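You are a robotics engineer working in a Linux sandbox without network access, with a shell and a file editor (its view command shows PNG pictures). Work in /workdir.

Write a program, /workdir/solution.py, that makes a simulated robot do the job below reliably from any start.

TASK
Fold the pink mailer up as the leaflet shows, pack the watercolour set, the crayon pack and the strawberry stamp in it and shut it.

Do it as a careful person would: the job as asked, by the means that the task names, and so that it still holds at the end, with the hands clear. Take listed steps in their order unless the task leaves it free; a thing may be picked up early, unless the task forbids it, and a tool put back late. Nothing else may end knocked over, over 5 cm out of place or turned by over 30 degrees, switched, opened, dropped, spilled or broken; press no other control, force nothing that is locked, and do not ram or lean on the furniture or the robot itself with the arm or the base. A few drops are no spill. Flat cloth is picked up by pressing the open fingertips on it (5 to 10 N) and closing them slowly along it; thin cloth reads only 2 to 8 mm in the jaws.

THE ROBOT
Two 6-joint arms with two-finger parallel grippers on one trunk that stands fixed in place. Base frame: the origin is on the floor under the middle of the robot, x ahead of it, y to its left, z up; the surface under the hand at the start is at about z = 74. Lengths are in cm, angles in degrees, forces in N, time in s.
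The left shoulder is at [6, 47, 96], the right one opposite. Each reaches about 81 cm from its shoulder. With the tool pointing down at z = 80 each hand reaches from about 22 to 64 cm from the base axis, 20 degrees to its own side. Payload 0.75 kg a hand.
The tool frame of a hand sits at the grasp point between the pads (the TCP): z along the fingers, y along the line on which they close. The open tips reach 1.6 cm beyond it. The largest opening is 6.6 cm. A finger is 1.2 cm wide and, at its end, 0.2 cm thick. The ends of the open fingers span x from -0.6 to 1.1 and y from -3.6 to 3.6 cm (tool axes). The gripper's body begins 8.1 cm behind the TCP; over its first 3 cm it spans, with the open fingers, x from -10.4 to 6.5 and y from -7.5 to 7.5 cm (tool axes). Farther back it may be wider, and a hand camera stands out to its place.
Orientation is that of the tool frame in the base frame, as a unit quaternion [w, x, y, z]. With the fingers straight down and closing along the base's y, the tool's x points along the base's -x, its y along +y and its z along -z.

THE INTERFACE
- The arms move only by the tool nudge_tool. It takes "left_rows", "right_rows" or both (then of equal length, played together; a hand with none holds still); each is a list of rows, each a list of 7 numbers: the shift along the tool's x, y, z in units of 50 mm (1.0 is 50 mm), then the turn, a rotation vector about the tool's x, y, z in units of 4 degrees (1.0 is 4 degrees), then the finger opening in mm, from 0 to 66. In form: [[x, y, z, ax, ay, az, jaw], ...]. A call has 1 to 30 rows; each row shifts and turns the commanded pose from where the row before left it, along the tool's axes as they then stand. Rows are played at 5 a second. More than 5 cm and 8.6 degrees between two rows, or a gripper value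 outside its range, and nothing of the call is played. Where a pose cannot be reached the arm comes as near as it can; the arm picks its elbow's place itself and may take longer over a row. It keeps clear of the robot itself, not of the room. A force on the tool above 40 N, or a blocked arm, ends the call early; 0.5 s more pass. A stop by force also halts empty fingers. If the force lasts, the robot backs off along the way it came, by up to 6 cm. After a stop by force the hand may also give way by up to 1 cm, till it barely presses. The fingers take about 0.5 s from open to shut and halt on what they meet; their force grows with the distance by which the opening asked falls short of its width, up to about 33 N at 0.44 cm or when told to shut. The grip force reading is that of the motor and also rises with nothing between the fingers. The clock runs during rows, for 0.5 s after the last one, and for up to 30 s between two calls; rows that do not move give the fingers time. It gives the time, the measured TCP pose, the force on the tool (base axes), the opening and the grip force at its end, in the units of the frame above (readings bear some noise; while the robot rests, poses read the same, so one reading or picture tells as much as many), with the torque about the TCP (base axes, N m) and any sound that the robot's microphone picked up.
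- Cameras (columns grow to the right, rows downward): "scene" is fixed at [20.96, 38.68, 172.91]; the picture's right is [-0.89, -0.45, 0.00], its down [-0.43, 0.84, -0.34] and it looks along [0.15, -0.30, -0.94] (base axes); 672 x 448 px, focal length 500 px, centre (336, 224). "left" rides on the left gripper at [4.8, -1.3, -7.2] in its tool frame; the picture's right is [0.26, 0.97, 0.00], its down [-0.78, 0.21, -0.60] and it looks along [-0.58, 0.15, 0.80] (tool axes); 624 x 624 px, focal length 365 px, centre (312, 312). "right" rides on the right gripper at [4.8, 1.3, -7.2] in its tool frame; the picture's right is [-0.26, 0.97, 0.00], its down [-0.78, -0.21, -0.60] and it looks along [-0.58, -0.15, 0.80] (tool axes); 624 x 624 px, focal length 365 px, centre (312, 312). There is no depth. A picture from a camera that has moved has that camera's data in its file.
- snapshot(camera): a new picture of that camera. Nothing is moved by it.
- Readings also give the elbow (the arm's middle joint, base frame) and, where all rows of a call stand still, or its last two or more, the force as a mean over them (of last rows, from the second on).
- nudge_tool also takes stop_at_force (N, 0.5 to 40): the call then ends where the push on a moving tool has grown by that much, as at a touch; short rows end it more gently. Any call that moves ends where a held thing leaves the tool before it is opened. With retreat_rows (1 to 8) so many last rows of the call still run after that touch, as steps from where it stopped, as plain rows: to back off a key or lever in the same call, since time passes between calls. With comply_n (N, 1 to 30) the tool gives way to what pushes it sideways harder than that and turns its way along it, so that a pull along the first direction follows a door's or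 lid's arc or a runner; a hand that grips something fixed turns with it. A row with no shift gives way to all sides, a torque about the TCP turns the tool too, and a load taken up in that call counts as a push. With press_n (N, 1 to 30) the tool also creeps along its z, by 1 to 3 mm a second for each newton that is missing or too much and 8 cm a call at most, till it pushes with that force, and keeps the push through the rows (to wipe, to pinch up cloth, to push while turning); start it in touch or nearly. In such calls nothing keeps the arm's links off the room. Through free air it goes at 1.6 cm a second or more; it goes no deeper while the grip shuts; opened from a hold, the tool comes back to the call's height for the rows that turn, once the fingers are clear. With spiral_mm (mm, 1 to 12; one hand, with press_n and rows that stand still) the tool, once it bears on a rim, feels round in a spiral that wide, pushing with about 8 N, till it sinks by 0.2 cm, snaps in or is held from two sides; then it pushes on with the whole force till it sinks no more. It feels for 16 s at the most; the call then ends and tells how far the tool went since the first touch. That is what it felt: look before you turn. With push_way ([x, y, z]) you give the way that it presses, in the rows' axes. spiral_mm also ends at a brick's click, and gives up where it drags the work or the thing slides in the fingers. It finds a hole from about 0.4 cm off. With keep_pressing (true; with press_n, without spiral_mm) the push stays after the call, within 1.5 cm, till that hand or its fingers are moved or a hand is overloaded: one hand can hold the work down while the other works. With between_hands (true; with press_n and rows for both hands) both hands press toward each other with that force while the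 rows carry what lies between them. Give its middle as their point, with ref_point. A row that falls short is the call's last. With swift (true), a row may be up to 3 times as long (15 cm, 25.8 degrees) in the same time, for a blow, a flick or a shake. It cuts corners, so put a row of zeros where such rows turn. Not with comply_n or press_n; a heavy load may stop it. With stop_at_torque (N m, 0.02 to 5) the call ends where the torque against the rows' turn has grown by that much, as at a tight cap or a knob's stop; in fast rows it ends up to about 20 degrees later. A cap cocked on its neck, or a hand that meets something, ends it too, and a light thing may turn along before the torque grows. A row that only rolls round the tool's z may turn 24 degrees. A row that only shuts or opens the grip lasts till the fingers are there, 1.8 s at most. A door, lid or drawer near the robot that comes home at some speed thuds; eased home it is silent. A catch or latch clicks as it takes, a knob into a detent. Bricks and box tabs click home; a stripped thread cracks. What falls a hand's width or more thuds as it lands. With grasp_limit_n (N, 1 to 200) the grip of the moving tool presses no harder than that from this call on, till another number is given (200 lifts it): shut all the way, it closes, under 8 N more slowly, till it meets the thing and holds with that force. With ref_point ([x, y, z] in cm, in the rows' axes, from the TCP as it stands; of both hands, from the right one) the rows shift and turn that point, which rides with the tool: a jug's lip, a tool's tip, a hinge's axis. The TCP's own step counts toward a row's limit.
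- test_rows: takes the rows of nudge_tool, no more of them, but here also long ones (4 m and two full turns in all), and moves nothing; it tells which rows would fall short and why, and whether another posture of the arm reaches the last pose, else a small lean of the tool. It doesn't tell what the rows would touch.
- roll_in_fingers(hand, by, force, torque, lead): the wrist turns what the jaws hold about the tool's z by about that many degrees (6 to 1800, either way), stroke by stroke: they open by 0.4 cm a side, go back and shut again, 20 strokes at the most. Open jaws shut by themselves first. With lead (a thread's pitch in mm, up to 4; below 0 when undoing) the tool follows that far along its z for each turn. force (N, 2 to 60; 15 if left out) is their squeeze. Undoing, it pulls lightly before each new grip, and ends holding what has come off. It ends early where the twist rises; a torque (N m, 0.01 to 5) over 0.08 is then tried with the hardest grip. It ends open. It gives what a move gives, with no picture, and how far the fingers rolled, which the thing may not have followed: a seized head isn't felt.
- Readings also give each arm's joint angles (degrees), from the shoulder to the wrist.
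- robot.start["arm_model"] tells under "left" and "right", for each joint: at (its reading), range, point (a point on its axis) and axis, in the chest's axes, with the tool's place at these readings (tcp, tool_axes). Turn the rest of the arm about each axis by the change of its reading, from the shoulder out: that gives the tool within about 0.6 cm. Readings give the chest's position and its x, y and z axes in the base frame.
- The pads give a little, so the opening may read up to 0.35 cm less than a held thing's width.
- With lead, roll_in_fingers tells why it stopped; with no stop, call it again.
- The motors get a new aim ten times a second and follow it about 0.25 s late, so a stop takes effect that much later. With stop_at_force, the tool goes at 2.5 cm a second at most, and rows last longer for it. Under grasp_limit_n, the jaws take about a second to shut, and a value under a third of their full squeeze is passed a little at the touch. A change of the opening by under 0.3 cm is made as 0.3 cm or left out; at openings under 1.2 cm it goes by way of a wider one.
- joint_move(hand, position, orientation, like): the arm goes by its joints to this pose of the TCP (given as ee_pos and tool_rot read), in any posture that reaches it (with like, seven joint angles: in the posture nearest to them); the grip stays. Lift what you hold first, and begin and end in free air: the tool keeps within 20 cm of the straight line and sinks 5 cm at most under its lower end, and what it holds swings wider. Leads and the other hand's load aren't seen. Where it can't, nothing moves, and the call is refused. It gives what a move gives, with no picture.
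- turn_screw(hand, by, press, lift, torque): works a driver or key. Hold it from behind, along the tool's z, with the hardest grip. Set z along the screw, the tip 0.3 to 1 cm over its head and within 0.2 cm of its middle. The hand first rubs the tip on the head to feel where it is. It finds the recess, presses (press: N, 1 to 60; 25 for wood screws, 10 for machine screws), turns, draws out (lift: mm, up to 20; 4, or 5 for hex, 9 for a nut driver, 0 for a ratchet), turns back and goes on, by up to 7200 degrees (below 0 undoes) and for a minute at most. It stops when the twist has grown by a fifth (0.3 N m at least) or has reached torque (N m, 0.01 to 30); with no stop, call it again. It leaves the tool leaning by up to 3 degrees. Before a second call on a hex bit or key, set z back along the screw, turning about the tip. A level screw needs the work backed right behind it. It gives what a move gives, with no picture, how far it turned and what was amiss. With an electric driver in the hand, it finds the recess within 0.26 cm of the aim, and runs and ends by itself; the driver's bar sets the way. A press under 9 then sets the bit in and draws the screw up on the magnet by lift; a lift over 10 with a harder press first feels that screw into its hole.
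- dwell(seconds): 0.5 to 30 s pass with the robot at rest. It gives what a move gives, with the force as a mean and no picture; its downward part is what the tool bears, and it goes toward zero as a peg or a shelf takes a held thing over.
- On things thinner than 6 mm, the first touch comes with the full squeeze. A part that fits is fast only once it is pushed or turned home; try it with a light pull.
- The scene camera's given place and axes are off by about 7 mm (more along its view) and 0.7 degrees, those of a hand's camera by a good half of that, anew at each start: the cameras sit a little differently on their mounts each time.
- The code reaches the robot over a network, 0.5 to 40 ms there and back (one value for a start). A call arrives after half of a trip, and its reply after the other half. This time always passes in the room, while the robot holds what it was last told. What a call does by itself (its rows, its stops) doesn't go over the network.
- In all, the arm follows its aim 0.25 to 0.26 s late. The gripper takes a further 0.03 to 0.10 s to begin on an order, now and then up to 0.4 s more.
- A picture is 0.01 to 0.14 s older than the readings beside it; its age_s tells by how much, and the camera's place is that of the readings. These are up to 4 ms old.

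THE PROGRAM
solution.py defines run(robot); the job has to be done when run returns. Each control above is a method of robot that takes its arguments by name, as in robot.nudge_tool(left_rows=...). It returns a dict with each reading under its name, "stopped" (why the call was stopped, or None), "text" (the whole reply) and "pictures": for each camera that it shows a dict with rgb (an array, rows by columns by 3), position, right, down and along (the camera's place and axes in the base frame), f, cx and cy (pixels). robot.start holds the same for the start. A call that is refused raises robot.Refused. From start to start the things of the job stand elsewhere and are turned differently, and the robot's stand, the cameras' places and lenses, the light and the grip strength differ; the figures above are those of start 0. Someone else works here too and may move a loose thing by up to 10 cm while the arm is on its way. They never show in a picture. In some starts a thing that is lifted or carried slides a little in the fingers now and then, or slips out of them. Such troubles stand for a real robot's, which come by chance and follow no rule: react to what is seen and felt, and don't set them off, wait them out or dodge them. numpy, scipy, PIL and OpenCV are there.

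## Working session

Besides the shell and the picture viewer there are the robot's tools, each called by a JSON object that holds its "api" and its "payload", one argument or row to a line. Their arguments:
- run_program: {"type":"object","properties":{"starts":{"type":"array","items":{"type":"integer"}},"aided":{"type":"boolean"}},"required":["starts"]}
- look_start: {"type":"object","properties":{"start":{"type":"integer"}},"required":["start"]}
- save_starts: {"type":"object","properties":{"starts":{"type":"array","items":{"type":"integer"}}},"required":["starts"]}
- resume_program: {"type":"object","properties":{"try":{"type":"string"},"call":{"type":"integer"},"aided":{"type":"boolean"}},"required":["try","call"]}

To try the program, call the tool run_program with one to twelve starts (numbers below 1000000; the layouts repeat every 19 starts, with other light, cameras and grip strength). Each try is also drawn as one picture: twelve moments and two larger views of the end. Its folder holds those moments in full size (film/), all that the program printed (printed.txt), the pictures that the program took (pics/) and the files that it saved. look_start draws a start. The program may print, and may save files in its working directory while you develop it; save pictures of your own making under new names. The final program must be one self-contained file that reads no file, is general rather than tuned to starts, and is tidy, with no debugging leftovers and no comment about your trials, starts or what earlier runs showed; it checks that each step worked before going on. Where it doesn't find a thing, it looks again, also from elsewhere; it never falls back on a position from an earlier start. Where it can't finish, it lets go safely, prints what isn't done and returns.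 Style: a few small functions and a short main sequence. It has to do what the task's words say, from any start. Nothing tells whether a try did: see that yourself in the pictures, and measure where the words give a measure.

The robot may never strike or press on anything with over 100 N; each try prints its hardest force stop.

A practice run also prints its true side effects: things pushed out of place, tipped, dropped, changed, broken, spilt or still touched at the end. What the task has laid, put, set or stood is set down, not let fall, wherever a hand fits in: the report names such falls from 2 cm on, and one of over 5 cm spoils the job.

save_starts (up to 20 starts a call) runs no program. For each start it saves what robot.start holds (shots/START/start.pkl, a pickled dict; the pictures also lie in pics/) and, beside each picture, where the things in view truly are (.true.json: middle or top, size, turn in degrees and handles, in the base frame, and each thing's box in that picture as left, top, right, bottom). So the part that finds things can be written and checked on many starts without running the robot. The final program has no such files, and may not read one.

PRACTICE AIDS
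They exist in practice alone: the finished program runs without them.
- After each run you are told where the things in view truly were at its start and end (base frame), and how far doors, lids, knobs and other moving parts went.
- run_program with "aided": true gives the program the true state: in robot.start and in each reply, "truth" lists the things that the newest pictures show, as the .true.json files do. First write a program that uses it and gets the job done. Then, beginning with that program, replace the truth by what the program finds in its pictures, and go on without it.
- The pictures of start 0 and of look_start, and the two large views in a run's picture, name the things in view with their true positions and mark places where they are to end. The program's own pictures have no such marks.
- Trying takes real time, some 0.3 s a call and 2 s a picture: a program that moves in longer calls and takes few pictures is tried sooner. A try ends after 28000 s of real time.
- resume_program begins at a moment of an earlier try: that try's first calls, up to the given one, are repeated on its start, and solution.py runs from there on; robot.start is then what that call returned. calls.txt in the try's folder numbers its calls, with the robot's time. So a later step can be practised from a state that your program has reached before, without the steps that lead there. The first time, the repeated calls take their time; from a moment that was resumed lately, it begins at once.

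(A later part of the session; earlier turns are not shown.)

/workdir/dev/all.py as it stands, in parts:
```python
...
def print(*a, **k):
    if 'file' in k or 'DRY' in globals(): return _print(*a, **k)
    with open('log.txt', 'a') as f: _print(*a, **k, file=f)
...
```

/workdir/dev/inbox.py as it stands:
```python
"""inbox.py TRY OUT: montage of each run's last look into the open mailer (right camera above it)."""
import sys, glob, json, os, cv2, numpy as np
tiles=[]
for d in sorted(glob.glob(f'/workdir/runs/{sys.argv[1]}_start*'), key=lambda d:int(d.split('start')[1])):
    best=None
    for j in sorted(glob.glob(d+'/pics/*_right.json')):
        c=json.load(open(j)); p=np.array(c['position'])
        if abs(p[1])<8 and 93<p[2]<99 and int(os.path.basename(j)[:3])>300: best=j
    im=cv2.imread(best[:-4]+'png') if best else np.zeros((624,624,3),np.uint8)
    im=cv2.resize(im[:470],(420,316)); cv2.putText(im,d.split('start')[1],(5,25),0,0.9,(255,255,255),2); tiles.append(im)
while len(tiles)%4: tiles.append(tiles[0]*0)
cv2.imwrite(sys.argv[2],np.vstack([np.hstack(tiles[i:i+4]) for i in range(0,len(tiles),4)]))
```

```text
truly, at the start (base frame, cm): pink mailer middle [29.1, 3.0, 74.1], turned -109.0 degrees; watercolour set middle [39.3, -29.3, 75.7], turned -90.0 degrees; pink mailer inside top [29.5, 2.9, 74.3], turned -109.0 degrees; crayon pack middle [30.5, -29.6, 75.7], turned -85.0 degrees; strawberry stamp middle [48.1, -29.0, 75.8], turned -83.0 degrees; pink mailer back wall middle [38.6, -0.3, 74.1], turned to -0.0 degrees (shut 90.0, open 0.0); prize board middle [39.3, -29.3, 74.4], turned -88.0 degrees; pink mailer front wall middle [19.7, 6.3, 74.1], turned to 0.0 degrees (shut 90.0, open 0.0); pink mailer right outer wall middle [24.4, -10.4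, 74.1], turned to 0.0 degrees (shut 90.0, open 0.0); pink mailer right back ear middle [34.0, -13.0, 74.1], turned to 0.0 degrees (shut 90.0, open 0.0); pink mailer right wall top middle [23.2, -14.0, 74.1], turned to 0.0 degrees (shut 90.0, open 0.0); pink mailer right front ear middle [15.3, -6.4, 74.1], turned to -0.0 degrees (shut 90.0, open 0.0); pink mailer left outer wall middle [33.8, 16.4, 74.1], turned to 0.0 degrees (shut 90.0, open 0.0); pink mailer left back ear middle [43.0, 12.5, 74.1], turned to 0.0 degrees (shut 90.0, open 0.0); pink mailer right inner wall middle [22.0, -17.4, 74.1], turned to 0.0 degrees (shut 90.0, open 0.0); pink mailer lid middle [47.9, -3.6, 74.1], turned to 0.0 degrees (shut 90.0, open 0.0)
truly, at the end (base frame, cm): pink mailer middle [38.1, -0.3, 74.1], turned -88.0 degrees; prize board middle [39.3, -29.3, 74.4], turned -88.0 degrees; pink mailer right wall top middle [38.4, -10.8, 80.9], turned to 93.6 degrees (shut 90.0, open 0.0); pink mailer left wall top middle [37.8, 10.2, 80.9], turned to 94.7 degrees (shut 90.0, open 0.0); pink mailer right outer wall middle [38.4, -11.2, 77.6], turned to 89.6 degrees (shut 90.0, open 0.0); pink mailer right inner wall middle [38.4, -10.5, 77.6], turned to 85.8 degrees (shut 90.0, open 0.0); pink mailer left outer wall middle [37.8, 10.5, 77.6], turned to 89.6 degrees (shut 90.0, open 0.0); pink mailer right lid wing middle [38.4, -9.8, 78.2], turned to 94.8 degrees (shut 90.0, open 0.0); pink mailer left inner wall middle [37.8, 9.8, 77.5], turned to 84.7 degrees (shut 90.0, open 0.0); pink mailer left lid wing middle [37.8, 9.2, 78.2], turned to 94.8 degrees (shut 90.0, open 0.0)
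truly, parts that move: pink mailer back wall turns from 90 (shut) to 0 (open) degrees: -0 at the start, -0.1 to 91.1 on the way, 91.1 at the end; pink mailer front wall turns from 90 (shut) to 0 (open) degrees: 0 at the start, 0 to 150.1 on the way, 89.2 at the end; pink mailer right outer wall turns from 90 (shut) to 0 (open) degrees: 0 at the start, -2.6 to 90.8 on the way, 89.6 at the end; pink mailer right back ear turns from 90 (shut) to 0 (open) degrees: 0 at the start, -3.6 to 140.8 on the way, 89.6 at the end; pink mailer right wall top turns from 90 (shut) to 0 (open) degrees: 0 at the start, -1 to 98.2 on the way, 93.6 at the end; pink mailer right front ear turns from 90 (shut) to 0 (open) degrees: -0 at the start, -40.5 to 143 on the way, 89.6 at the end; pink mailer left outer wall turns from 90 (shut) to 0 (open) degrees: 0 at the start, 0 to 90.4 on the way, 89.6 at the end; pink mailer left back ear turns from 90 (shut) to 0 (open) degrees: 0 at the start, -3.6 to 141.9 on the way, 89.6 at the end
Starting over: stopped in row 8 (right hand): the force on the tool passed its limit at 40 N (the readings are from after the stop); the commanded pose is now the measured one
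The mailer is folded, packed and shut.

start 243: the program ran to its end; ended at 1253 s after 490 calls; force stops 0; side effects: none; picture: runs/127_start243/film.png
truly, at the start (base frame, cm): pink mailer middle [28.7, 10.1, 74.1], turned -115.0 degrees; watercolour set middle [43.6, -28.3, 75.7], turned -104.0 degrees; pink mailer inside top [29.1, 9.9, 74.3], turned -115.0 degrees; crayon pack middle [35.0, -26.5, 75.7], turned -99.0 degrees; strawberry stamp middle [52.2, -30.1, 75.8], turned -97.0 degrees; pink mailer back wall middle [37.9, 5.9, 74.1], turned to -0.0 degrees (shut 90.0, open 0.0); pink mailer lid middle [46.8, 1.7, 74.1], turned to 0.0 degrees (shut 90.0, open 0.0); pink mailer right back ear middle [32.1, -6.3, 74.1], turned to 0.0 degrees (shut 90.0, open 0.0); pink mailer left back ear middle [43.4, 18.2, 74.1], turned to 0.0 degrees (shut 90.0, open 0.0); pink mailer right outer wall middle [22.8, -2.8, 74.1], turned to 0.0 degrees (shut 90.0, open 0.0); pink mailer left outer wall middle [34.7, 23.0, 74.1], turned to 0.0 degrees (shut 90.0, open 0.0); pink mailer front wall middle [19.7, 14.3, 74.1], turned to 0.0 degrees (shut 90.0, open 0.0); pink mailer right lid wing middle [41.8, -9.5, 74.1], turned to 0.0 degrees (shut 90.0, open 0.0); pink mailer left lid wing middle [52.1, 12.8, 74.1], turned to 0.0 degrees (shut 90.0, open 0.0); pink mailer right wall top middle [21.2, -6.2, 74.1], turned to 0.0 degrees (shut 90.0, open 0.0); pink mailer left wall top middle [36.3, 26.4, 74.1], turned to 0.0 degrees (shut 90.0, open 0.0)
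truly, at the end (base frame, cm): prize board middle [43.6, -28.3, 74.4], turned -102.0 degrees; pink mailer right wall top middle [38.2, -11.0, 80.9], turned to 94.2 degrees (shut 90.0, open 0.0); pink mailer left wall top middle [37.1, 10.0, 80.9], turned to 94.7 degrees (shut 90.0, open 0.0); pink mailer right outer wall middle [38.2, -11.3, 77.6], turned to 89.6 degrees (shut 90.0, open 0.0); pink mailer right inner wall middle [38.2, -10.6, 77.5], turned to 85.2 degrees (shut 90.0, open 0.0); pink mailer right lid wing middle [38.1, -10.1, 78.2], turned to 93.2 degrees (shut 90.0, open 0.0); pink mailer left outer wall middle [37.1, 10.3, 77.6], turned to 89.6 degrees (shut 90.0, open 0.0); pink mailer left inner wall middle [37.1, 9.6, 77.5], turned to 84.6 degrees (shut 90.0, open 0.0); pink mailer left lid wing middle [37.2, 9.1, 78.2], turned to 92.4 degrees (shut 90.0, open 0.0)
truly, parts that move: pink mailer back wall turns from 90 (shut) to 0 (open) degrees: -0 at the start, -0.1 to 91.1 on the way, 91.1 at the end; pink mailer lid turns from 90 (shut) to 0 (open) degrees: 0 at the start, -14.6 to 90.9 on the way, 90.9 at the end; pink mailer right back ear turns from 90 (shut) to 0 (open) degrees: 0 at the start, -4.5 to 141.5 on the way, 89.6 at the end; pink mailer left back ear turns from 90 (shut) to 0 (open) degrees: 0 at the start, -4.5 to 142.6 on the way, 89.6 at the end; pink mailer right outer wall turns from 90 (shut) to 0 (open) degrees: 0 at the start, -3 to 90.7 on the way, 89.6 at the end; pink mailer left outer wall turns from 90 (shut) to 0 (open) degrees: 0 at the start, -0.1 to 90.4 on the way, 89.6 at the end; pink mailer front wall turns from 90 (shut) to 0 (open) degrees: 0 at the start, 0 to 151.3 on the way, 89.2 at the end; pink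 mailer right lid wing turns from 90 (shut) to 0 (open) degrees: 0 at the start, -1.7 to 167.8 on the way, 93.2 at the end
Starting over: the watercolour set has slipped out
The mailer is folded, packed and shut.

start 244: the program ran to its end; ended at 1231 s after 463 calls; force stops 0; side effects: none; picture: runs/127_start244/film.png
truly, at the start (base frame, cm): pink mailer middle [29.3, 2.2, 74.2], turned -76.0 degrees; watercolour set middle [35.6, -26.6, 75.7], turned -94.0 degrees; pink mailer inside top [29.7, 2.3, 74.3], turned -76.0 degrees; crayon pack middle [26.8, -26.2, 75.8], turned -89.0 degrees; strawberry stamp middle [44.4, -27.0, 75.8], turned -87.0 degrees; prize board middle [35.6, -26.6, 74.5], turned -92.0 degrees; pink mailer front wall middle [19.6, -0.1, 74.1], turned to 0.0 degrees (shut 90.0, open 0.0); pink mailer back wall middle [39.1, 4.6, 74.2], turned to -0.0 degrees (shut 90.0, open 0.0); pink mailer right outer wall middle [32.7, -11.6, 74.2], turned to 0.0 degrees (shut 90.0, open 0.0); pink mailer right front ear middle [22.9, -13.2, 74.1], turned to -0.0 degrees (shut 90.0, open 0.0); pink mailer left outer wall middle [26.0, 16.1, 74.2], turned to -0.0 degrees (shut 90.0, open 0.0); pink mailer right back ear middle [42.2, -8.5, 74.2], turned to -0.0 degrees (shut 90.0, open 0.0); pink mailer right wall top middle [33.6, -15.2, 74.2], turned to -0.0 degrees (shut 90.0, open 0.0); pink mailer right inner wall middle [34.5, -18.8, 74.1], turned to -0.0 degrees (shut 90.0, open 0.0); pink mailer left front ear middle [16.5, 13.0, 74.1], turned to 0.0 degrees (shut 90.0, open 0.0); pink mailer left back ear middle [35.8, 17.7, 74.2], turned to 0.0 degrees (shut 90.0, open 0.0)
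truly, at the end (base frame, cm): pink mailer middle [38.8, 0.3, 74.1], turned -85.0 degrees; prize board middle [35.6, -26.3, 74.4], turned -93.0 degrees; pink mailer right wall top middle [39.6, -10.2, 80.9], turned to 93.4 degrees (shut 90.0, open 0.0); pink mailer left wall top middle [37.9, 10.8, 80.9], turned to 94.8 degrees (shut 90.0, open 0.0); pink mailer right outer wall middle [39.6, -10.5, 77.6], turned to 89.6 degrees (shut 90.0, open 0.0); pink mailer left outer wall middle [37.9, 11.1, 77.6], turned to 89.6 degrees (shut 90.0, open 0.0); pink mailer right inner wall middle [39.6, -9.8, 77.6], turned to 85.9 degrees (shut 90.0, open 0.0); pink mailer right lid wing middle [39.5, -9.2, 78.2], turned to 94.5 degrees (shut 90.0, open 0.0); pink mailer left inner wall middle [38.0, 10.4, 77.5], turned to 84.6 degrees (shut 90.0, open 0.0); pink mailer left lid wing middle [38.0, 9.8, 78.2], turned to 94.2 degrees (shut 90.0, open 0.0)
truly, parts that move: pink mailer front wall turns from 90 (shut) to 0 (open) degrees: 0 at the start, 0 to 148.9 on the way, 89.2 at the end; pink mailer back wall turns from 90 (shut) to 0 (open) degrees: -0 at the start, -0 to 91.1 on the way, 91.1 at the end; pink mailer right outer wall turns from 90 (shut) to 0 (open) degrees: 0 at the start, -3.5 to 90.4 on the way, 89.6 at the end; pink mailer right front ear turns from 90 (shut) to 0 (open) degrees: -0 at the start, -35.5 to 143.1 on the way, 89.6 at the end; pink mailer left outer wall turns from 90 (shut) to 0 (open) degrees: -0 at the start, -0.1 to 90.4 on the way, 89.6 at the end; pink mailer right back ear turns from 90 (shut) to 0 (open) degrees: -0 at the start, -4.6 to 142.3 on the way, 89.6 at the end; pink mailer right wall top turns from 90 (shut) to 0 (open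) degrees: -0 at the start, -0.9 to 98.1 on the way, 93.4 at the end; pink mailer right inner wall turns from 90 (shut) to 0 (open) degrees: -0 at the start, -0.1 to 109.5 on the way, 85.9 at the end
The mailer is folded, packed and shut.

start 245: the program ran to its end; ended at 1224 s after 464 calls; force stops 0; side effects: none; picture: runs/127_start245/film.png
truly, at the start (base frame, cm): pink mailer middle [32.9, 12.6, 74.1], turned -81.0 degrees; watercolour set middle [39.8, -30.0, 75.7], turned 59.0 degrees; pink mailer inside top [33.3, 12.7, 74.3], turned -81.0 degrees; crayon pack middle [47.5, -34.3, 75.7], turned 64.0 degrees; strawberry stamp middle [32.2, -25.7, 75.8], turned 66.0 degrees; pink mailer right outer wall middle [35.2, -1.4, 74.1], turned to 0.0 degrees (shut 90.0, open 0.0); pink mailer right wall top middle [35.8, -5.1, 74.1], turned to 0.0 degrees (shut 90.0, open 0.0); pink mailer right back ear middle [44.9, 0.9, 74.1], turned to 0.0 degrees (shut 90.0, open 0.0); pink mailer right front ear middle [25.3, -2.3, 74.1], turned to -0.0 degrees (shut 90.0, open 0.0); pink mailer right inner wall middle [36.4, -8.8, 74.1], turned to 0.0 degrees (shut 90.0, open 0.0); pink mailer back wall middle [42.9, 14.2, 74.1], turned to -0.0 degrees (shut 90.0, open 0.0); pink mailer front wall middle [23.0, 11.0, 74.1], turned to 0.0 degrees (shut 90.0, open 0.0); prize board middle [39.8, -30.0, 74.4], turned 61.0 degrees; pink mailer right lid wing middle [54.7, 3.7, 74.1], turned to 0.0 degrees (shut 90.0, open 0.0); pink mailer lid middle [52.6, 15.8, 74.1], turned to 0.0 degrees (shut 90.0, open 0.0); pink mailer left outer wall middle [30.7, 26.7, 74.1], turned to 0.0 degrees (shut 90.0, open 0.0)
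truly, at the end (base frame, cm): pink mailer middle [38.1, -0.4, 74.1], turned -88.0 degrees; prize board middle [39.8, -30.0, 74.4], turned 61.0 degrees; pink mailer right wall top middle [38.5, -10.9, 80.9], turned to 94.3 degrees (shut 90.0, open 0.0); pink mailer left wall top middle [37.7, 10.1, 80.9], turned to 94.8 degrees (shut 90.0, open 0.0); pink mailer right outer wall middle [38.5, -11.2, 77.6], turned to 89.6 degrees (shut 90.0, open 0.0); pink mailer right inner wall middle [38.4, -10.5, 77.5], turned to 85.1 degrees (shut 90.0, open 0.0); pink mailer right lid wing middle [38.4, -9.8, 78.2], turned to 95.0 degrees (shut 90.0, open 0.0); pink mailer left outer wall middle [37.7, 10.5, 77.6], turned to 89.6 degrees (shut 90.0, open 0.0); pink mailer left inner wall middle [37.7, 9.8, 77.5], turned to 84.6 degrees (shut 90.0, open 0.0); pink mailer left lid wing middle [37.8, 9.2, 78.2], turned to 93.9 degrees (shut 90.0, open 0.0)
truly, parts that move: pink mailer right outer wall turns from 90 (shut) to 0 (open) degrees: 0 at the start, -2.3 to 90.5 on the way, 89.6 at the end; pink mailer right wall top turns from 90 (shut) to 0 (open) degrees: 0 at the start, -0.9 to 99 on the way, 94.3 at the end; pink mailer right back ear turns from 90 (shut) to 0 (open) degrees: 0 at the start, -3.8 to 142.5 on the way, 89.6 at the end; pink mailer right front ear turns from 90 (shut) to 0 (open) degrees: -0 at the start, -33 to 141 on the way, 89.6 at the end; pink mailer right inner wall turns from 90 (shut) to 0 (open) degrees: 0 at the start, 0 to 103.4 on the way, 85.1 at the end; pink mailer back wall turns from 90 (shut) to 0 (open) degrees: -0 at the start, -0.1 to 91.1 on the way, 91.1 at the end; pink mailer front wall turns from 90 (shut) to 0 (open)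 degrees: 0 at the start, 0 to 148.3 on the way, 89.2 at the end; pink mailer right lid wing turns from 90 (shut) to 0 (open) degrees: 0 at the start, 0 to 164.8 on the way, 95 at the end
The mailer is folded, packed and shut.

start 246: the program ran to its end; ended at 1272 s after 482 calls; force stops 0; side effects: none; picture: runs/127_start246/film.png
truly, at the start (base frame, cm): pink mailer middle [37.6, 9.4, 74.1], turned -54.0 degrees; watercolour set middle [42.2, -26.1, 75.7], turned -67.0 degrees; pink mailer inside top [37.9, 9.7, 74.3], turned -54.0 degrees; crayon pack middle [34.2, -29.8, 75.7], turned -62.0 degrees; strawberry stamp middle [50.2, -22.3, 75.8], turned -60.0 degrees; prize board middle [42.2, -26.1, 74.4], turned -65.0 degrees; pink mailer front wall middle [29.6, 3.5, 74.1], turned to 0.0 degrees (shut 90.0, open 0.0); pink mailer right front ear middle [37.7, -7.3, 74.1], turned to -0.0 degrees (shut 90.0, open 0.0); pink mailer right outer wall middle [46.1, -2.0, 74.1], turned to 0.0 degrees (shut 90.0, open 0.0); pink mailer back wall middle [45.7, 15.4, 74.1], turned to -0.0 degrees (shut 90.0, open 0.0); pink mailer right wall top middle [48.3, -5.0, 74.1], turned to 0.0 degrees (shut 90.0, open 0.0); pink mailer left front ear middle [21.6, 14.4, 74.1], turned to -0.0 degrees (shut 90.0, open 0.0); pink mailer left outer wall middle [29.1, 20.9, 74.1], turned to 0.0 degrees (shut 90.0, open 0.0); pink mailer right back ear middle [53.6, 4.5, 74.1], turned to 0.0 degrees (shut 90.0, open 0.0); pink mailer right inner wall middle [50.5, -8.0, 74.1], turned to 0.0 degrees (shut 90.0, open 0.0); pink mailer left wall top middle [26.9, 23.9, 74.1], turned to 0.0 degrees (shut 90.0, open 0.0)
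truly, at the end (base frame, cm): prize board middle [42.2, -26.1, 74.4], turned -65.0 degrees; pink mailer right wall top middle [38.9, -10.9, 80.9], turned to 94.3 degrees (shut 90.0, open 0.0); pink mailer left wall top middle [38.2, 10.1, 80.9], turned to 94.8 degrees (shut 90.0, open 0.0); pink mailer right outer wall middle [38.9, -11.2, 77.6], turned to 89.6 degrees (shut 90.0, open 0.0); pink mailer right inner wall middle [38.9, -10.5, 77.5], turned to 85.0 degrees (shut 90.0, open 0.0); pink mailer right lid wing middle [38.9, -9.9, 78.2], turned to 95.0 degrees (shut 90.0, open 0.0); pink mailer left outer wall middle [38.2, 10.5, 77.6], turned to 89.6 degrees (shut 90.0, open 0.0); pink mailer left inner wall middle [38.2, 9.7, 77.5], turned to 84.6 degrees (shut 90.0, open 0.0); pink mailer left lid wing middle [38.2, 9.2, 78.2], turned to 93.5 degrees (shut 90.0, open 0.0)
truly, parts that move: pink mailer front wall turns from 90 (shut) to 0 (open) degrees: 0 at the start, 0 to 150.5 on the way, 89.2 at the end; pink mailer right front ear turns from 90 (shut) to 0 (open) degrees: -0 at the start, -41.9 to 143.8 on the way, 89.6 at the end; pink mailer right outer wall turns from 90 (shut) to 0 (open) degrees: 0 at the start, -2.2 to 90.9 on the way, 89.6 at the end; pink mailer back wall turns from 90 (shut) to 0 (open) degrees: -0 at the start, -0 to 91.1 on the way, 91.1 at the end; pink mailer right wall top turns from 90 (shut) to 0 (open) degrees: 0 at the start, -1.1 to 99.4 on the way, 94.3 at the end; pink mailer left front ear turns from 90 (shut) to 0 (open) degrees: -0 at the start, -41.9 to 144.4 on the way, 89.6 at the end; pink mailer left outer wall turns from 90 (shut) to 0 (open) degrees: 0 at the start, -0.1 to 90.4 on the way, 89.6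 at the end; pink mailer right back ear turns from 90 (shut) to 0 (open) degrees: 0 at the start, -3.6 to 142.4 on the way, 89.6 at the end
The mailer is folded, packed and shut.

start 247: the program ran to its end; ended at 1276 s after 492 calls; force stops 2, the hardest at 40 N; side effects: none; picture: runs/127_start247/film.png
truly, at the start (base frame, cm): pink mailer middle [28.8, 18.9, 74.1], turned -97.0 degrees; watercolour set middle [45.3, -25.5, 75.7], turned 64.0 degrees; pink mailer inside top [29.2, 18.8, 74.3], turned -97.0 degrees; crayon pack middle [53.4, -29.1, 75.7], turned 69.0 degrees; strawberry stamp middle [37.3, -21.9, 75.8], turned 71.0 degrees; pink mailer right inner wall middle [26.2, -2.6, 74.1], turned to 0.0 degrees (shut 90.0, open 0.0); pink mailer right back ear middle [37.0, 4.3, 74.1], turned to 0.0 degrees (shut 90.0, open 0.0); pink mailer right outer wall middle [27.1, 4.7, 74.1], turned to 0.0 degrees (shut 90.0, open 0.0); pink mailer back wall middle [38.8, 17.6, 74.1], turned to -0.0 degrees (shut 90.0, open 0.0); pink mailer right wall top middle [26.6, 1.0, 74.1], turned to 0.0 degrees (shut 90.0, open 0.0); prize board middle [45.3, -25.5, 74.4], turned 66.0 degrees; pink mailer right lid wing middle [47.2, 4.2, 74.1], turned to 0.0 degrees (shut 90.0, open 0.0); pink mailer lid middle [48.6, 16.4, 74.1], turned to 0.0 degrees (shut 90.0, open 0.0); pink mailer right front ear middle [17.3, 6.7, 74.1], turned to -0.0 degrees (shut 90.0, open 0.0); pink mailer front wall middle [18.9, 20.1, 74.1], turned to 0.0 degrees (shut 90.0, open 0.0); pink mailer left back ear middle [40.3, 31.1, 74.1], turned to 0.0 degrees (shut 90.0, open 0.0)
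truly, at the end (base frame, cm): prize board middle [45.3, -25.5, 74.4], turned 66.0 degrees; pink mailer left wall top middle [38.9, 10.8, 80.9], turned to 93.8 degrees (shut 90.0, open 0.0); pink mailer right wall top middle [40.1, -10.2, 80.9], turned to 93.1 degrees (shut 90.0, open 0.0); pink mailer left outer wall middle [38.9, 11.1, 77.6], turned to 89.6 degrees (shut 90.0, open 0.0); pink mailer right outer wall middle [40.1, -10.6, 77.6], turned to 89.6 degrees (shut 90.0, open 0.0); pink mailer left inner wall middle [38.9, 10.4, 77.6], turned to 85.6 degrees (shut 90.0, open 0.0); pink mailer left lid wing middle [39.0, 9.8, 78.2], turned to 94.6 degrees (shut 90.0, open 0.0); pink mailer right inner wall middle [40.1, -9.9, 77.6], turned to 86.3 degrees (shut 90.0, open 0.0); pink mailer right lid wing middle [40.1, -9.3, 78.2], turned to 91.5 degrees (shut 90.0, open 0.0)
truly, parts that move: pink mailer right inner wall turns from 90 (shut) to 0 (open) degrees: 0 at the start, 0 to 109.7 on the way, 86.3 at the end; pink mailer right back ear turns from 90 (shut) to 0 (open) degrees: 0 at the start, -3.9 to 141.2 on the way, 89.6 at the end; pink mailer right outer wall turns from 90 (shut) to 0 (open) degrees: 0 at the start, -4.1 to 90.6 on the way, 89.6 at the end; pink mailer back wall turns from 90 (shut) to 0 (open) degrees: -0 at the start, -0.1 to 91.1 on the way, 91.1 at the end; pink mailer right wall top turns from 90 (shut) to 0 (open) degrees: 0 at the start, -1.1 to 98.4 on the way, 93.1 at the end; pink mailer right lid wing turns from 90 (shut) to 0 (open) degrees: 0 at the start, -2.8 to 167.4 on the way, 91.5 at the end; pink mailer lid turns from 90 (shut) to 0 (open) degrees: 0 at the start, -14.4 to 91 on the way, 90.9 at the end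; pink mailer right front ear turns from 90 (shut) to 0 (open) degrees: -0 at the start, -49.2 to 145.6 on the way, 89.6 at the end
Starting over: stopped in row 7 (right hand): the force on the tool passed its limit at 40 N (the readings are from after the stop); the commanded pose is now the measured one
Starting over: stopped in row 10 (left hand): the force on the tool passed its limit at 40 N (the readings are from after the stop); the commanded pose is now the measured one
The mailer is folded, packed and shut.

start 248: the program ran to its end; ended at 1343 s after 538 calls; force stops 2, the hardest at 40 N; side effects: none; picture: runs/127_start248/film.png
truly, at the start (base frame, cm): pink mailer middle [37.8, 14.6, 74.1], turned -66.0 degrees; watercolour set middle [57.0, -29.6, 75.7], turned 93.0 degrees; pink mailer inside top [38.2, 14.8, 74.3], turned -66.0 degrees; crayon pack middle [65.7, -28.8, 75.7], turned 98.0 degrees; strawberry stamp middle [48.2, -30.4, 75.8], turned 100.0 degrees; pink mailer front wall middle [28.6, 10.6, 74.1], turned to 0.0 degrees (shut 90.0, open 0.0); pink mailer right front ear middle [34.1, -1.7, 74.1], turned to -0.0 degrees (shut 90.0, open 0.0); pink mailer right outer wall middle [43.5, 1.5, 74.1], turned to 0.0 degrees (shut 90.0, open 0.0); pink mailer right wall top middle [45.0, -1.9, 74.1], turned to 0.0 degrees (shut 90.0, open 0.0); pink mailer back wall middle [47.0, 18.6, 74.1], turned to -0.0 degrees (shut 90.0, open 0.0); pink mailer right inner wall middle [46.4, -5.3, 74.1], turned to 0.0 degrees (shut 90.0, open 0.0); pink mailer right back ear middle [52.3, 6.2, 74.1], turned to 0.0 degrees (shut 90.0, open 0.0); pink mailer left front ear middle [23.3, 23.0, 74.1], turned to -0.0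 degrees (shut 90.0, open 0.0); pink mailer left outer wall middle [32.1, 27.7, 74.1], turned to 0.0 degrees (shut 90.0, open 0.0); pink mailer left wall top middle [30.6, 31.1, 74.1], turned to 0.0 degrees (shut 90.0, open 0.0); pink mailer left back ear middle [41.5, 30.9, 74.1], turned to 0.0 degrees (shut 90.0, open 0.0)
truly, at the end (base frame, cm): prize board middle [57.0, -29.6, 74.4], turned 95.0 degrees; pink mailer right wall top middle [38.5, -11.1, 80.9], turned to 92.8 degrees (shut 90.0, open 0.0); pink mailer left wall top middle [37.7, 10.0, 80.9], turned to 93.8 degrees (shut 90.0, open 0.0); pink mailer right outer wall middle [38.5, -11.4, 77.6], turned to 89.6 degrees (shut 90.0, open 0.0); pink mailer right inner wall middle [38.5, -10.7, 77.6], turned to 86.6 degrees (shut 90.0, open 0.0); pink mailer right lid wing middle [38.5, -10.0, 78.2], turned to 94.9 degrees (shut 90.0, open 0.0); pink mailer left outer wall middle [37.7, 10.3, 77.6], turned to 89.6 degrees (shut 90.0, open 0.0); pink mailer left inner wall middle [37.7, 9.6, 77.6], turned to 85.6 degrees (shut 90.0, open 0.0); pink mailer left lid wing middle [37.8, 9.0, 78.2], turned to 94.4 degrees (shut 90.0, open 0.0)
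truly, parts that move: pink mailer front wall turns from 90 (shut) to 0 (open) degrees: 0 at the start, 0 to 150 on the way, 89.2 at the end; pink mailer right front ear turns from 90 (shut) to 0 (open) degrees: -0 at the start, -40.1 to 141.1 on the way, 89.6 at the end; pink mailer right outer wall turns from 90 (shut) to 0 (open) degrees: 0 at the start, -2.3 to 90.4 on the way, 89.6 at the end; pink mailer right wall top turns from 90 (shut) to 0 (open) degrees: 0 at the start, -0.8 to 98.1 on the way, 92.8 at the end; pink mailer back wall turns from 90 (shut) to 0 (open) degrees: -0 at the start, -0 to 91.1 on the way, 91.1 at the end; pink mailer right inner wall turns from 90 (shut) to 0 (open) degrees: 0 at the start, 0 to 109.8 on the way, 86.6 at the end; pink mailer right back ear turns from 90 (shut) to 0 (open) degrees: 0 at the start, -5.5 to 141.2 on the way, 89.8 at the end; pink mailer left front ear turns from 90 (shut) to 0 (open) degrees: -0 at the start, -40.1 to 142.7 on the way, 89.6 at the end
Starting over: stopped in row 9 (right hand): the force on the tool passed its limit at 40 N (the readings are from after the stop); the commanded pose is now the measured one
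Starting over: a finger has met something at the watercolour set
The mailer is folded, packed and shut.

start 249: the program ran to its end; ended at 1246 s after 481 calls; force stops 0; side effects: none; picture: runs/127_start249/film.png
truly, at the start (base frame, cm): pink mailer middle [32.1, 14.5, 74.1], turned -81.0 degrees; watercolour set middle [49.9, -26.8, 75.7], turned -75.0 degrees; pink mailer inside top [32.5, 14.5, 74.3], turned -81.0 degrees; crayon pack middle [41.5, -29.5, 75.7], turned -70.0 degrees; strawberry stamp middle [58.3, -24.2, 75.8], turned -68.0 degrees; pink mailer right outer wall middle [34.3, 0.4, 74.1], turned to 0.0 degrees (shut 90.0, open 0.0); pink mailer right back ear middle [44.0, 2.6, 74.1], turned to 0.0 degrees (shut 90.0, open 0.0); pink mailer right wall top middle [34.8, -3.3, 74.1], turned to 0.0 degrees (shut 90.0, open 0.0); pink mailer back wall middle [42.1, 16.0, 74.1], turned to -0.0 degrees (shut 90.0, open 0.0); pink mailer right front ear middle [24.4, -0.4, 74.1], turned to -0.0 degrees (shut 90.0, open 0.0); pink mailer front wall middle [22.2, 13.0, 74.1], turned to 0.0 degrees (shut 90.0, open 0.0); pink mailer right inner wall middle [35.4, -6.9, 74.1], turned to 0.0 degrees (shut 90.0, open 0.0); pink mailer right lid wing middle [53.8, 5.4, 74.1], turned to 0.0 degrees (shut 90.0, open 0.0); pink mailer lid middle [51.9, 17.5, 74.1], turned to 0.0 degrees (shut 90.0, open 0.0); pink mailer left outer wall middle [30.0, 28.6, 74.1], turned to 0.0 degrees (shut 90.0, open 0.0); pink mailer left back ear middle [39.9, 29.3, 74.1], turned to 0.0 degrees (shut 90.0, open 0.0)
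truly, at the end (base frame, cm): prize board middle [49.9, -26.8, 74.4], turned -73.0 degrees; pink mailer right wall top middle [38.4, -11.1, 80.9], turned to 93.4 degrees (shut 90.0, open 0.0); pink mailer left wall top middle [37.8, 9.9, 80.9], turned to 94.3 degrees (shut 90.0, open 0.0); pink mailer right outer wall middle [38.4, -11.4, 77.6], turned to 89.6 degrees (shut 90.0, open 0.0); pink mailer right inner wall middle [38.4, -10.7, 77.6], turned to 86.0 degrees (shut 90.0, open 0.0); pink mailer right lid wing middle [38.4, -10.1, 78.2], turned to 95.0 degrees (shut 90.0, open 0.0); pink mailer left outer wall middle [37.8, 10.2, 77.6], turned to 89.6 degrees (shut 90.0, open 0.0); pink mailer left inner wall middle [37.8, 9.5, 77.5], turned to 85.1 degrees (shut 90.0, open 0.0); pink mailer left lid wing middle [37.8, 8.9, 78.2], turned to 94.5 degrees (shut 90.0, open 0.0)
truly, parts that move: pink mailer right outer wall turns from 90 (shut) to 0 (open) degrees: 0 at the start, -1.8 to 91.2 on the way, 89.6 at the end; pink mailer right back ear turns from 90 (shut) to 0 (open) degrees: 0 at the start, -3.7 to 141.5 on the way, 89.6 at the end; pink mailer right wall top turns from 90 (shut) to 0 (open) degrees: 0 at the start, -0.9 to 99.5 on the way, 93.4 at the end; pink mailer back wall turns from 90 (shut) to 0 (open) degrees: -0 at the start, -0 to 91.1 on the way, 91.1 at the end; pink mailer right front ear turns from 90 (shut) to 0 (open) degrees: -0 at the start, -41.4 to 141.7 on the way, 89.6 at the end; pink mailer front wall turns from 90 (shut) to 0 (open) degrees: 0 at the start, 0 to 150.3 on the way, 89.2 at the end; pink mailer right inner wall turns from 90 (shut) to 0 (open) degrees: 0 at the start, 0 to 108.4 on the way, 86 at the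 end; pink mailer right lid wing turns from 90 (shut) to 0 (open) degrees: 0 at the start, -1.1 to 165.2 on the way, 95 at the end
The mailer is folded, packed and shut.

start 250: the program ran to its end; ended at 1255 s after 470 calls; force stops 0; side effects: none; picture: runs/127_start250/film.png
truly, at the start (base frame, cm): pink mailer middle [30.0, 6.0, 74.1], turned -115.0 degrees; watercolour set middle [42.3, -35.2, 75.7], turned 47.0 degrees; pink mailer inside top [30.4, 5.8, 74.3], turned -115.0 degrees; crayon pack middle [48.9, -41.0, 75.7], turned 52.0 degrees; strawberry stamp middle [35.7, -29.4, 75.8], turned 54.0 degrees; pink mailer right outer wall middle [24.0, -6.9, 74.1], turned to 0.0 degrees (shut 90.0, open 0.0); pink mailer right back ear middle [33.3, -10.4, 74.1], turned to 0.0 degrees (shut 90.0, open 0.0); pink mailer right wall top middle [22.4, -10.3, 74.1], turned to 0.0 degrees (shut 90.0, open 0.0); pink mailer back wall middle [39.1, 1.8, 74.1], turned to -0.0 degrees (shut 90.0, open 0.0); pink mailer right front ear middle [15.3, -2.1, 74.1], turned to -0.0 degrees (shut 90.0, open 0.0); pink mailer front wall middle [20.9, 10.2, 74.1], turned to 0.0 degrees (shut 90.0, open 0.0); pink mailer right inner wall middle [20.9, -13.7, 74.1], turned to 0.0 degrees (shut 90.0, open 0.0); pink mailer right lid wing middle [43.0, -13.6, 74.1], turned to 0.0 degrees (shut 90.0, open 0.0); pink mailer lid middle [48.1, -2.4, 74.1], turned to 0.0 degrees (shut 90.0, open 0.0); pink mailer left outer wall middle [36.0, 18.9, 74.1], turned to 0.0 degrees (shut 90.0, open 0.0); prize board middle [42.3, -35.2, 74.4], turned 49.0 degrees
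truly, at the end (base frame, cm): pink mailer middle [39.7, -0.1, 74.1], turned -85.0 degrees; prize board middle [42.3, -35.2, 74.4], turned 49.0 degrees; pink mailer right wall top middle [40.6, -10.6, 80.9], turned to 94.1 degrees (shut 90.0, open 0.0); pink mailer left wall top middle [38.8, 10.4, 80.9], turned to 93.5 degrees (shut 90.0, open 0.0); pink mailer right outer wall middle [40.6, -10.9, 77.6], turned to 89.6 degrees (shut 90.0, open 0.0); pink mailer right inner wall middle [40.5, -10.2, 77.6], turned to 85.3 degrees (shut 90.0, open 0.0); pink mailer right lid wing middle [40.5, -9.5, 78.2], turned to 96.4 degrees (shut 90.0, open 0.0); pink mailer left outer wall middle [38.8, 10.7, 77.6], turned to 89.6 degrees (shut 90.0, open 0.0); pink mailer left inner wall middle [38.9, 10.0, 77.6], turned to 85.9 degrees (shut 90.0, open 0.0); pink mailer left lid wing middle [38.9, 9.5, 78.2], turned to 92.2 degrees (shut 90.0, open 0.0)
truly, parts that move: pink mailer right outer wall turns from 90 (shut) to 0 (open) degrees: 0 at the start, -4.2 to 90.4 on the way, 89.6 at the end; pink mailer right back ear turns from 90 (shut) to 0 (open) degrees: 0 at the start, -5.3 to 140.3 on the way, 89.6 at the end; pink mailer right wall top turns from 90 (shut) to 0 (open) degrees: 0 at the start, -0.7 to 99.2 on the way, 94.1 at the end; pink mailer back wall turns from 90 (shut) to 0 (open) degrees: -0 at the start, -0.1 to 91.1 on the way, 91.1 at the end; pink mailer right front ear turns from 90 (shut) to 0 (open) degrees: -0 at the start, -40 to 144.8 on the way, 89.6 at the end; pink mailer front wall turns from 90 (shut) to 0 (open) degrees: 0 at the start, 0 to 150 on the way, 89.2 at the end; pink mailer right inner wall turns from 90 (shut) to 0 (open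) degrees: 0 at the start, 0 to 109.8 on the way, 85.3 at the end; pink mailer right lid wing turns from 90 (shut) to 0 (open) degrees: 0 at the start, 0 to 166.3 on the way, 96.4 at the end
The mailer is folded, packed and shut.
```

```bash
cd /workdir && grep -n -i -E "start [0-9]|trial|earlier run|debug|open\(|imwrite|imread|pickle|truth|DEV|TODO" solution.py; echo ---; sed -n 1,80p solution.py; echo ...; tail -70 solution.py
```

```text
524:        def errors(trial):
525:            apply(trial)
530:        def cost(trial):
531:            e = errors(trial) / max(reach / 5, 1)
532:            return np.r_[np.sign(e) * np.sqrt(np.log1p(e * e)), (trial - start) / spread * 2, extra()]
---
"""Fold the pink mailer, pack the three things from the board in it and shut it.

Lengths are in cm and angles in degrees. The mailer's frame has its origin on the table under the middle of the
bottom panel, u (first axis) toward the lid, v to the left and w up.
"""
import re
from contextlib import contextmanager, suppress
from typing import NamedTuple

import cv2
import numpy as np
from scipy.ndimage import map_coordinates
from scipy.optimize import least_squares
from scipy.spatial.transform import Rotation

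X, Y, Z = np.eye(3)
SIDE = {"left": 1, "right": -1}
TABLE = 74.0


class Trouble(Exception):
    """A step did not work."""


def vec(*values):
    return np.array(values, float)


def unit(v):
    return np.asarray(v, float) / np.linalg.norm(v)


def sin(angle):
    return np.sin(np.radians(angle))


def cos(angle):
    return np.cos(np.radians(angle))


def wrap(angle, period=360.0):
    return (angle + period / 2) % period - period / 2


def rot(axis, angle):
    """Rotation matrix about a unit axis."""
    x, y, z = axis
    k = np.array([[0, -z, y], [z, 0, -x], [-y, x, 0]])
    return np.eye(3) + sin(angle) * k + (1 - cos(angle)) * k @ k


def from_rotvec(v):
    return Rotation.from_rotvec(v, degrees=True).as_matrix()


def to_rotvec(matrix):
    return Rotation.from_matrix(matrix).as_rotvec(degrees=True)


def axes(z, y):
    """Tool axes with the fingers along z, closing as nearly along y as possible."""
    z = unit(z)
    y = unit(y - z * np.dot(y, z))
    return np.column_stack([np.cross(y, z), y, z])


def leaning(heading, lean):
    """The direction of fingers that lean this far from straight down, the tips leading toward `heading`."""
    return vec(cos(heading) * sin(lean), sin(heading) * sin(lean), -cos(lean))


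def level(heading):
    return vec(cos(heading), sin(heading), 0)

# ---------------------------------------------------------------- arms

UPPER_ARM, ELBOW_BEND, FOREARM, WRIST_TO_TCP = 30.59, 11.23, 30.0, 19.98
WRIST_AXES = np.array([[0, 0, 1], [0, 1, 0], [-1, 0, 0.0]])
JOINT_LOW, JOINT_HIGH = vec(-60, -60, 20, -170, 8, -171), vec(120, 68, 160, 170, 122, 171)
STIFFNESS = vec(135, 135, 165, 40, 70, 40)  # of the joints, N m per radian
...
    rig.move({arm: [on_top(9.2, 1.5)]}, 0.4, grasp_limit_n=200)
    rig.move({arm: [on_top(7.1, 2), on_top(7, 7)]}, 0.4)
    rig.wait(8)
    mailer.state.update(lid=90, tuck=90, home=arm.pose()[0][2] < arm.goal().p[2] + 0.1)
    rig.move({arm: [on_top(7.3), on_top(10), on_top(16).backed(8)]})


# ---------------------------------------------------------------- the job

EAR_IN = 62
# Places (x, y, yaw) of the mailer at which both hands reach what they need.
FOR_WING, FOR_WALLS, FOR_RIGHT, FOR_LEFT = (28.5, 12.5, -6), (41, 12.5, -1), (35, 11.5, -6), (42, 0.5, 15)
FOR_PACKING, FOR_LID = (32, 0, 25), (39, 0, 0)

# Where, with which hand, what to do, and how far which creases have to stay folded after it.
FOLDING = (
    (FOR_WING, "left", pry_wing, {("wing", 1): 38}),
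    (FOR_WING, "left", start_back_wall, {"back": 28}),
    (FOR_WALLS, "left", pry_front_wall, {"front": 12}),
    (FOR_WALLS, "left", push_front_wall, {"front": 74}),
    (FOR_WALLS, "left", swing_back_wall, {"back": 70}),
    (FOR_WALLS, "left", turn_ears, {("front ear", 1): EAR_IN, ("back ear", 1): EAR_IN}),
    (FOR_WALLS, "right", turn_ears, {("front ear", -1): EAR_IN, ("back ear", -1): EAR_IN}),
    (FOR_RIGHT, "right", kink_flap, {("inner", -1): 11}),
    (FOR_RIGHT, "right", lift_flap, {("outer", -1): 18}),
    (FOR_RIGHT, "right", roll_side, {("outer", -1): 80, ("inner", -1): 80, ("tabs", -1): 2}),
    (FOR_LEFT, "left", kink_flap, {("inner", 1): 11}),
    (FOR_LEFT, "left", lift_flap, {("outer", 1): 18}),
    (FOR_LEFT, "left", roll_side, {("outer", 1): 80, ("inner", 1): 80, ("tabs", 1): 2}))
SHUTTING = (
    (FOR_LID, "left", fold_wing, {("wing", 1): 84}),
    (FOR_LID, "right", crease_tuck, {"tuck": 45}),
    (FOR_LID, "right", fold_wing, {("wing", -1): 84}),
    (FOR_LID, "right", close_lid, {"lid": 84, "home": True}))


def fold(rig, mailer, place, hand, action, wanted):
    """Do one step of the leaflet, again if need be, till the cameras show that it holds."""
    arm = getattr(rig, hand)
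    rig.left.vigour = rig.right.vigour = 1.0
    for tries in range(5):
        if all(mailer.state[name] >= angle for name, angle in wanted.items()):
            return
        if tries == 4:
            raise Trouble(f"{action.__name__.replace('_', ' ')} with the {hand} hand doesn't work")
        with attempt(rig):
            bring(rig, mailer, place)
            back_off(rig, arm)
            action(rig, arm, mailer)
            park(rig, arm)
        look(rig, mailer, *wanted)


def run(robot):
    rig, left_to_do = Rig(robot), "folding, packing and shutting"
    try:
        mailer = get_ready(rig)
        for step in FOLDING:
            fold(rig, mailer, *step)
        left_to_do = "packing and shutting"
        for thing in THINGS:
            pack(rig, mailer, thing)
        left_to_do = "shutting"
        for step in SHUTTING:
            fold(rig, mailer, *step)
        print("The mailer is folded, packed and shut.")
    except (Trouble, robot.Refused, ValueError) as trouble:
        print(f"Not done: {left_to_do}, because {trouble}")
    with suppress(Trouble, robot.Refused):
        let_go(rig, *rig.arms)
```

```bash
cd /workdir && python3 dev/inbox.py 127 /tmp/m.png; ls runs/127_start248/film; cat dev/mont.py; python3 -c "
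from PIL import Image
print(Image.open('runs/127_start248/film.png').size)"; grep -n -i "stop" runs/127_start248/calls.txt | grep -i -v "stop_at" | head
```

```text
00_0s.png
01_87s.png
02_172s.png
03_368s.png
04_533s.png
05_731s.png
06_887s.png
07_960s.png
08_1012s.png
09_1092s.png
10_1207s.png
11_1343s.png
import sys, cv2, numpy as np
out, cols, size, *files = sys.argv[1:]
cols, size = int(cols), int(size)
ims = [cv2.imread(f) for f in files]
ims = [cv2.resize(i, (size, size * i.shape[0] // i.shape[1]), interpolation=cv2.INTER_AREA) for i in ims]
h = max(i.shape[0] for i in ims)
ims = [np.pad(i, ((0, h - i.shape[0]), (0, 0), (0, 0))) for i in ims]
while len(ims) % cols: ims.append(np.zeros_like(ims[0]))
cv2.imwrite(out, np.vstack([np.hstack(ims[r:r + cols]) for r in range(0, len(ims), cols)]))
(1280, 1000)
```

View /tmp/m.png

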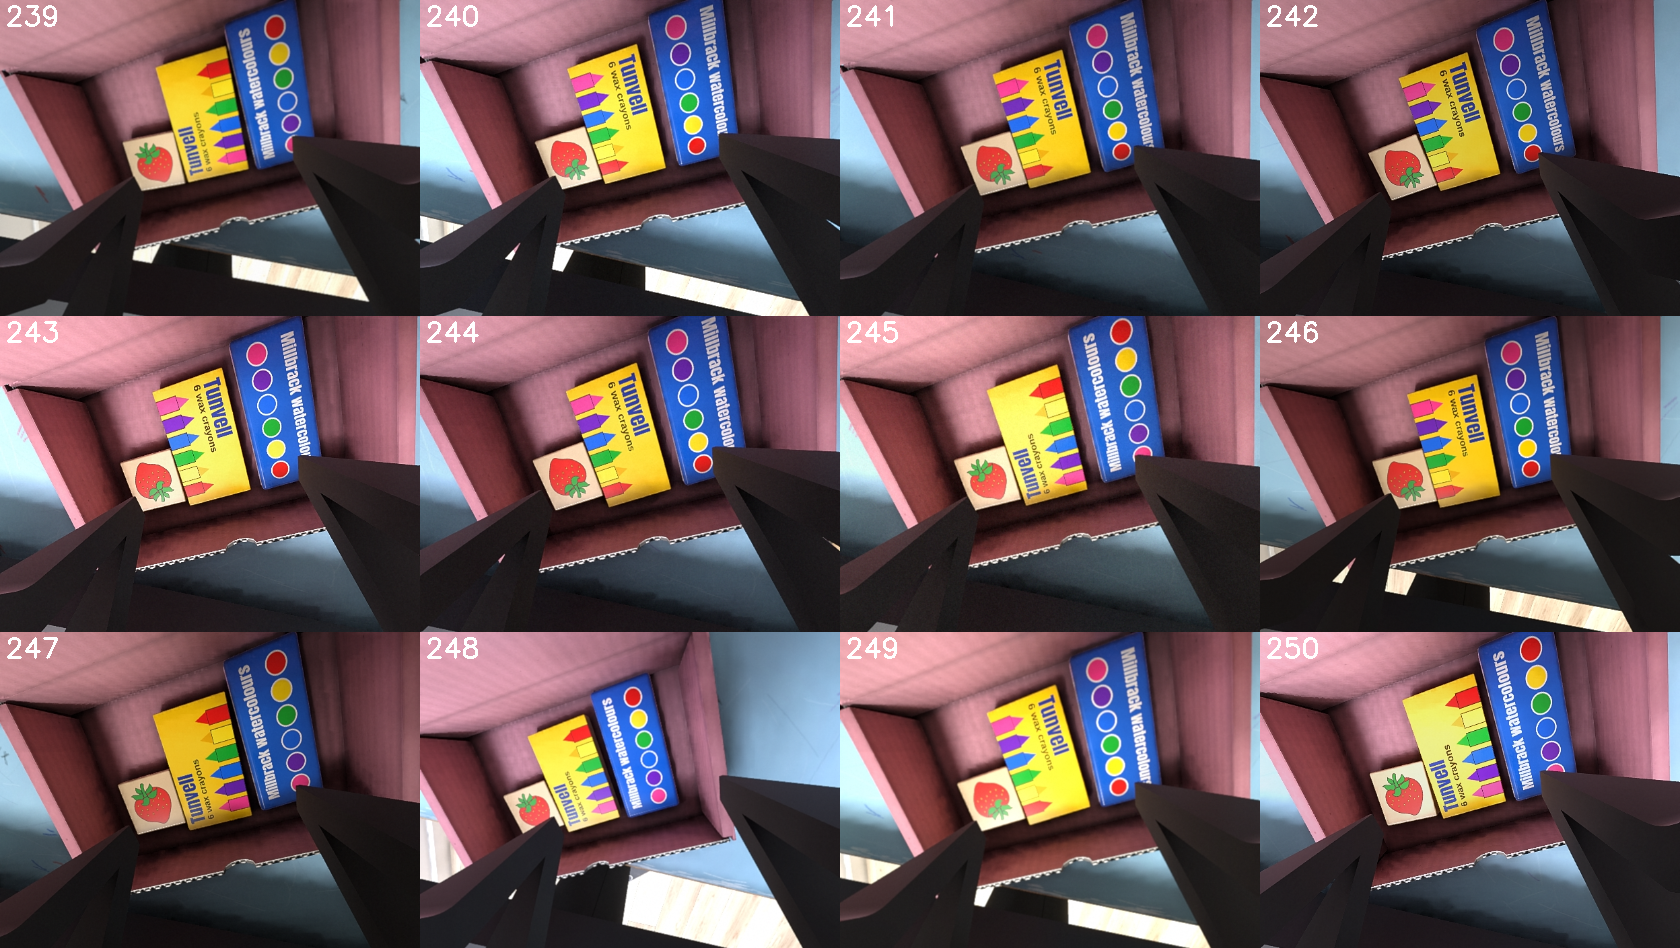

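View /workdir/runs/127_start248/film.png

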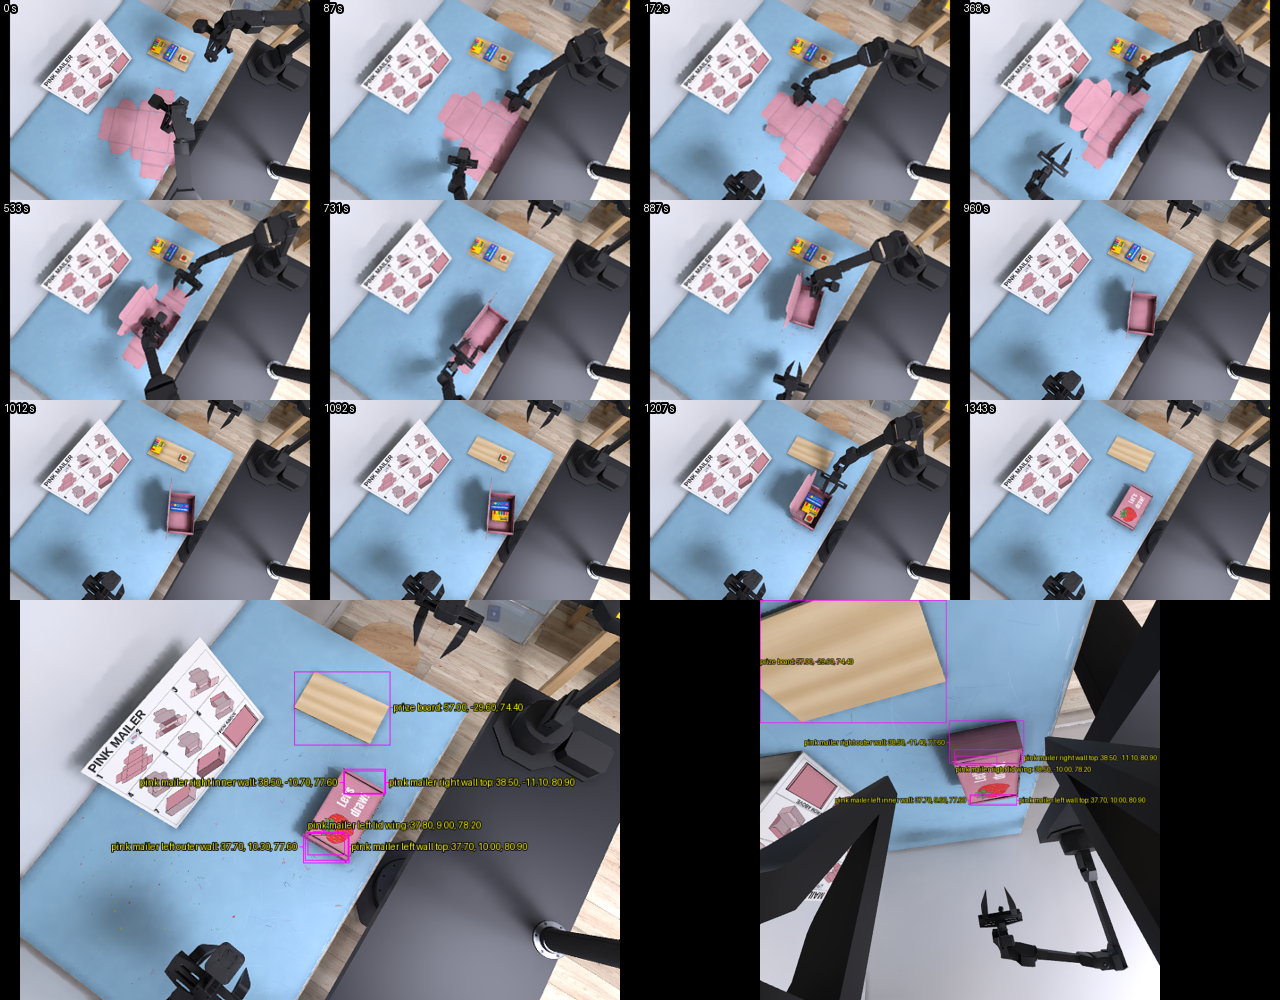

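```bash
cd /workdir && python3 - <<'E'
import glob, cv2, numpy as np
tiles=[]
for d in sorted(glob.glob('runs/126_start*')+glob.glob('runs/127_start*')):
    im=cv2.imread(sorted(glob.glob(d+'/film/*'))[-1])
    h,w=im.shape[:2]
    im=cv2.resize(im[int(.1*h):int(.8*h),int(.33*w):int(.8*w)],(280,280),interpolation=cv2.INTER_AREA)
    cv2.putText(im,d.split('start')[1],(4,22),0,0.7,(0,0,0),2); tiles.append(im)
cv2.imwrite('/tmp/ends.png',np.vstack([np.hstack(tiles[i:i+6]) for i in range(0,24,6)]))
E
cat runs/126_start*/printed.txt runs/127_start*/printed.txt | sed 's/in row [0-9]* //' | cut -c1-90 | sort | uniq -c; for d in runs/126_start* runs/127_start*; do cmp -s $d/solution.py solution.py || echo differs $d; done; python3 -m py_compile solution.py && echo compiles
```

```text
      1 Starting over: a finger has met something at the crayon pack
      1 Starting over: a finger has met something at the watercolour set
      3 Starting over: stopped (left hand): the force on the tool passed its limit at 40 N (the re
      6 Starting over: stopped (right hand): the force on the tool passed its limit at 40 N (the r
      1 Starting over: the crayon pack was missed
      2 Starting over: the strawberry stamp has slipped out
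      1 Starting over: the watercolour set has slipped out
     24 The mailer is folded, packed and shut.
compiles
```

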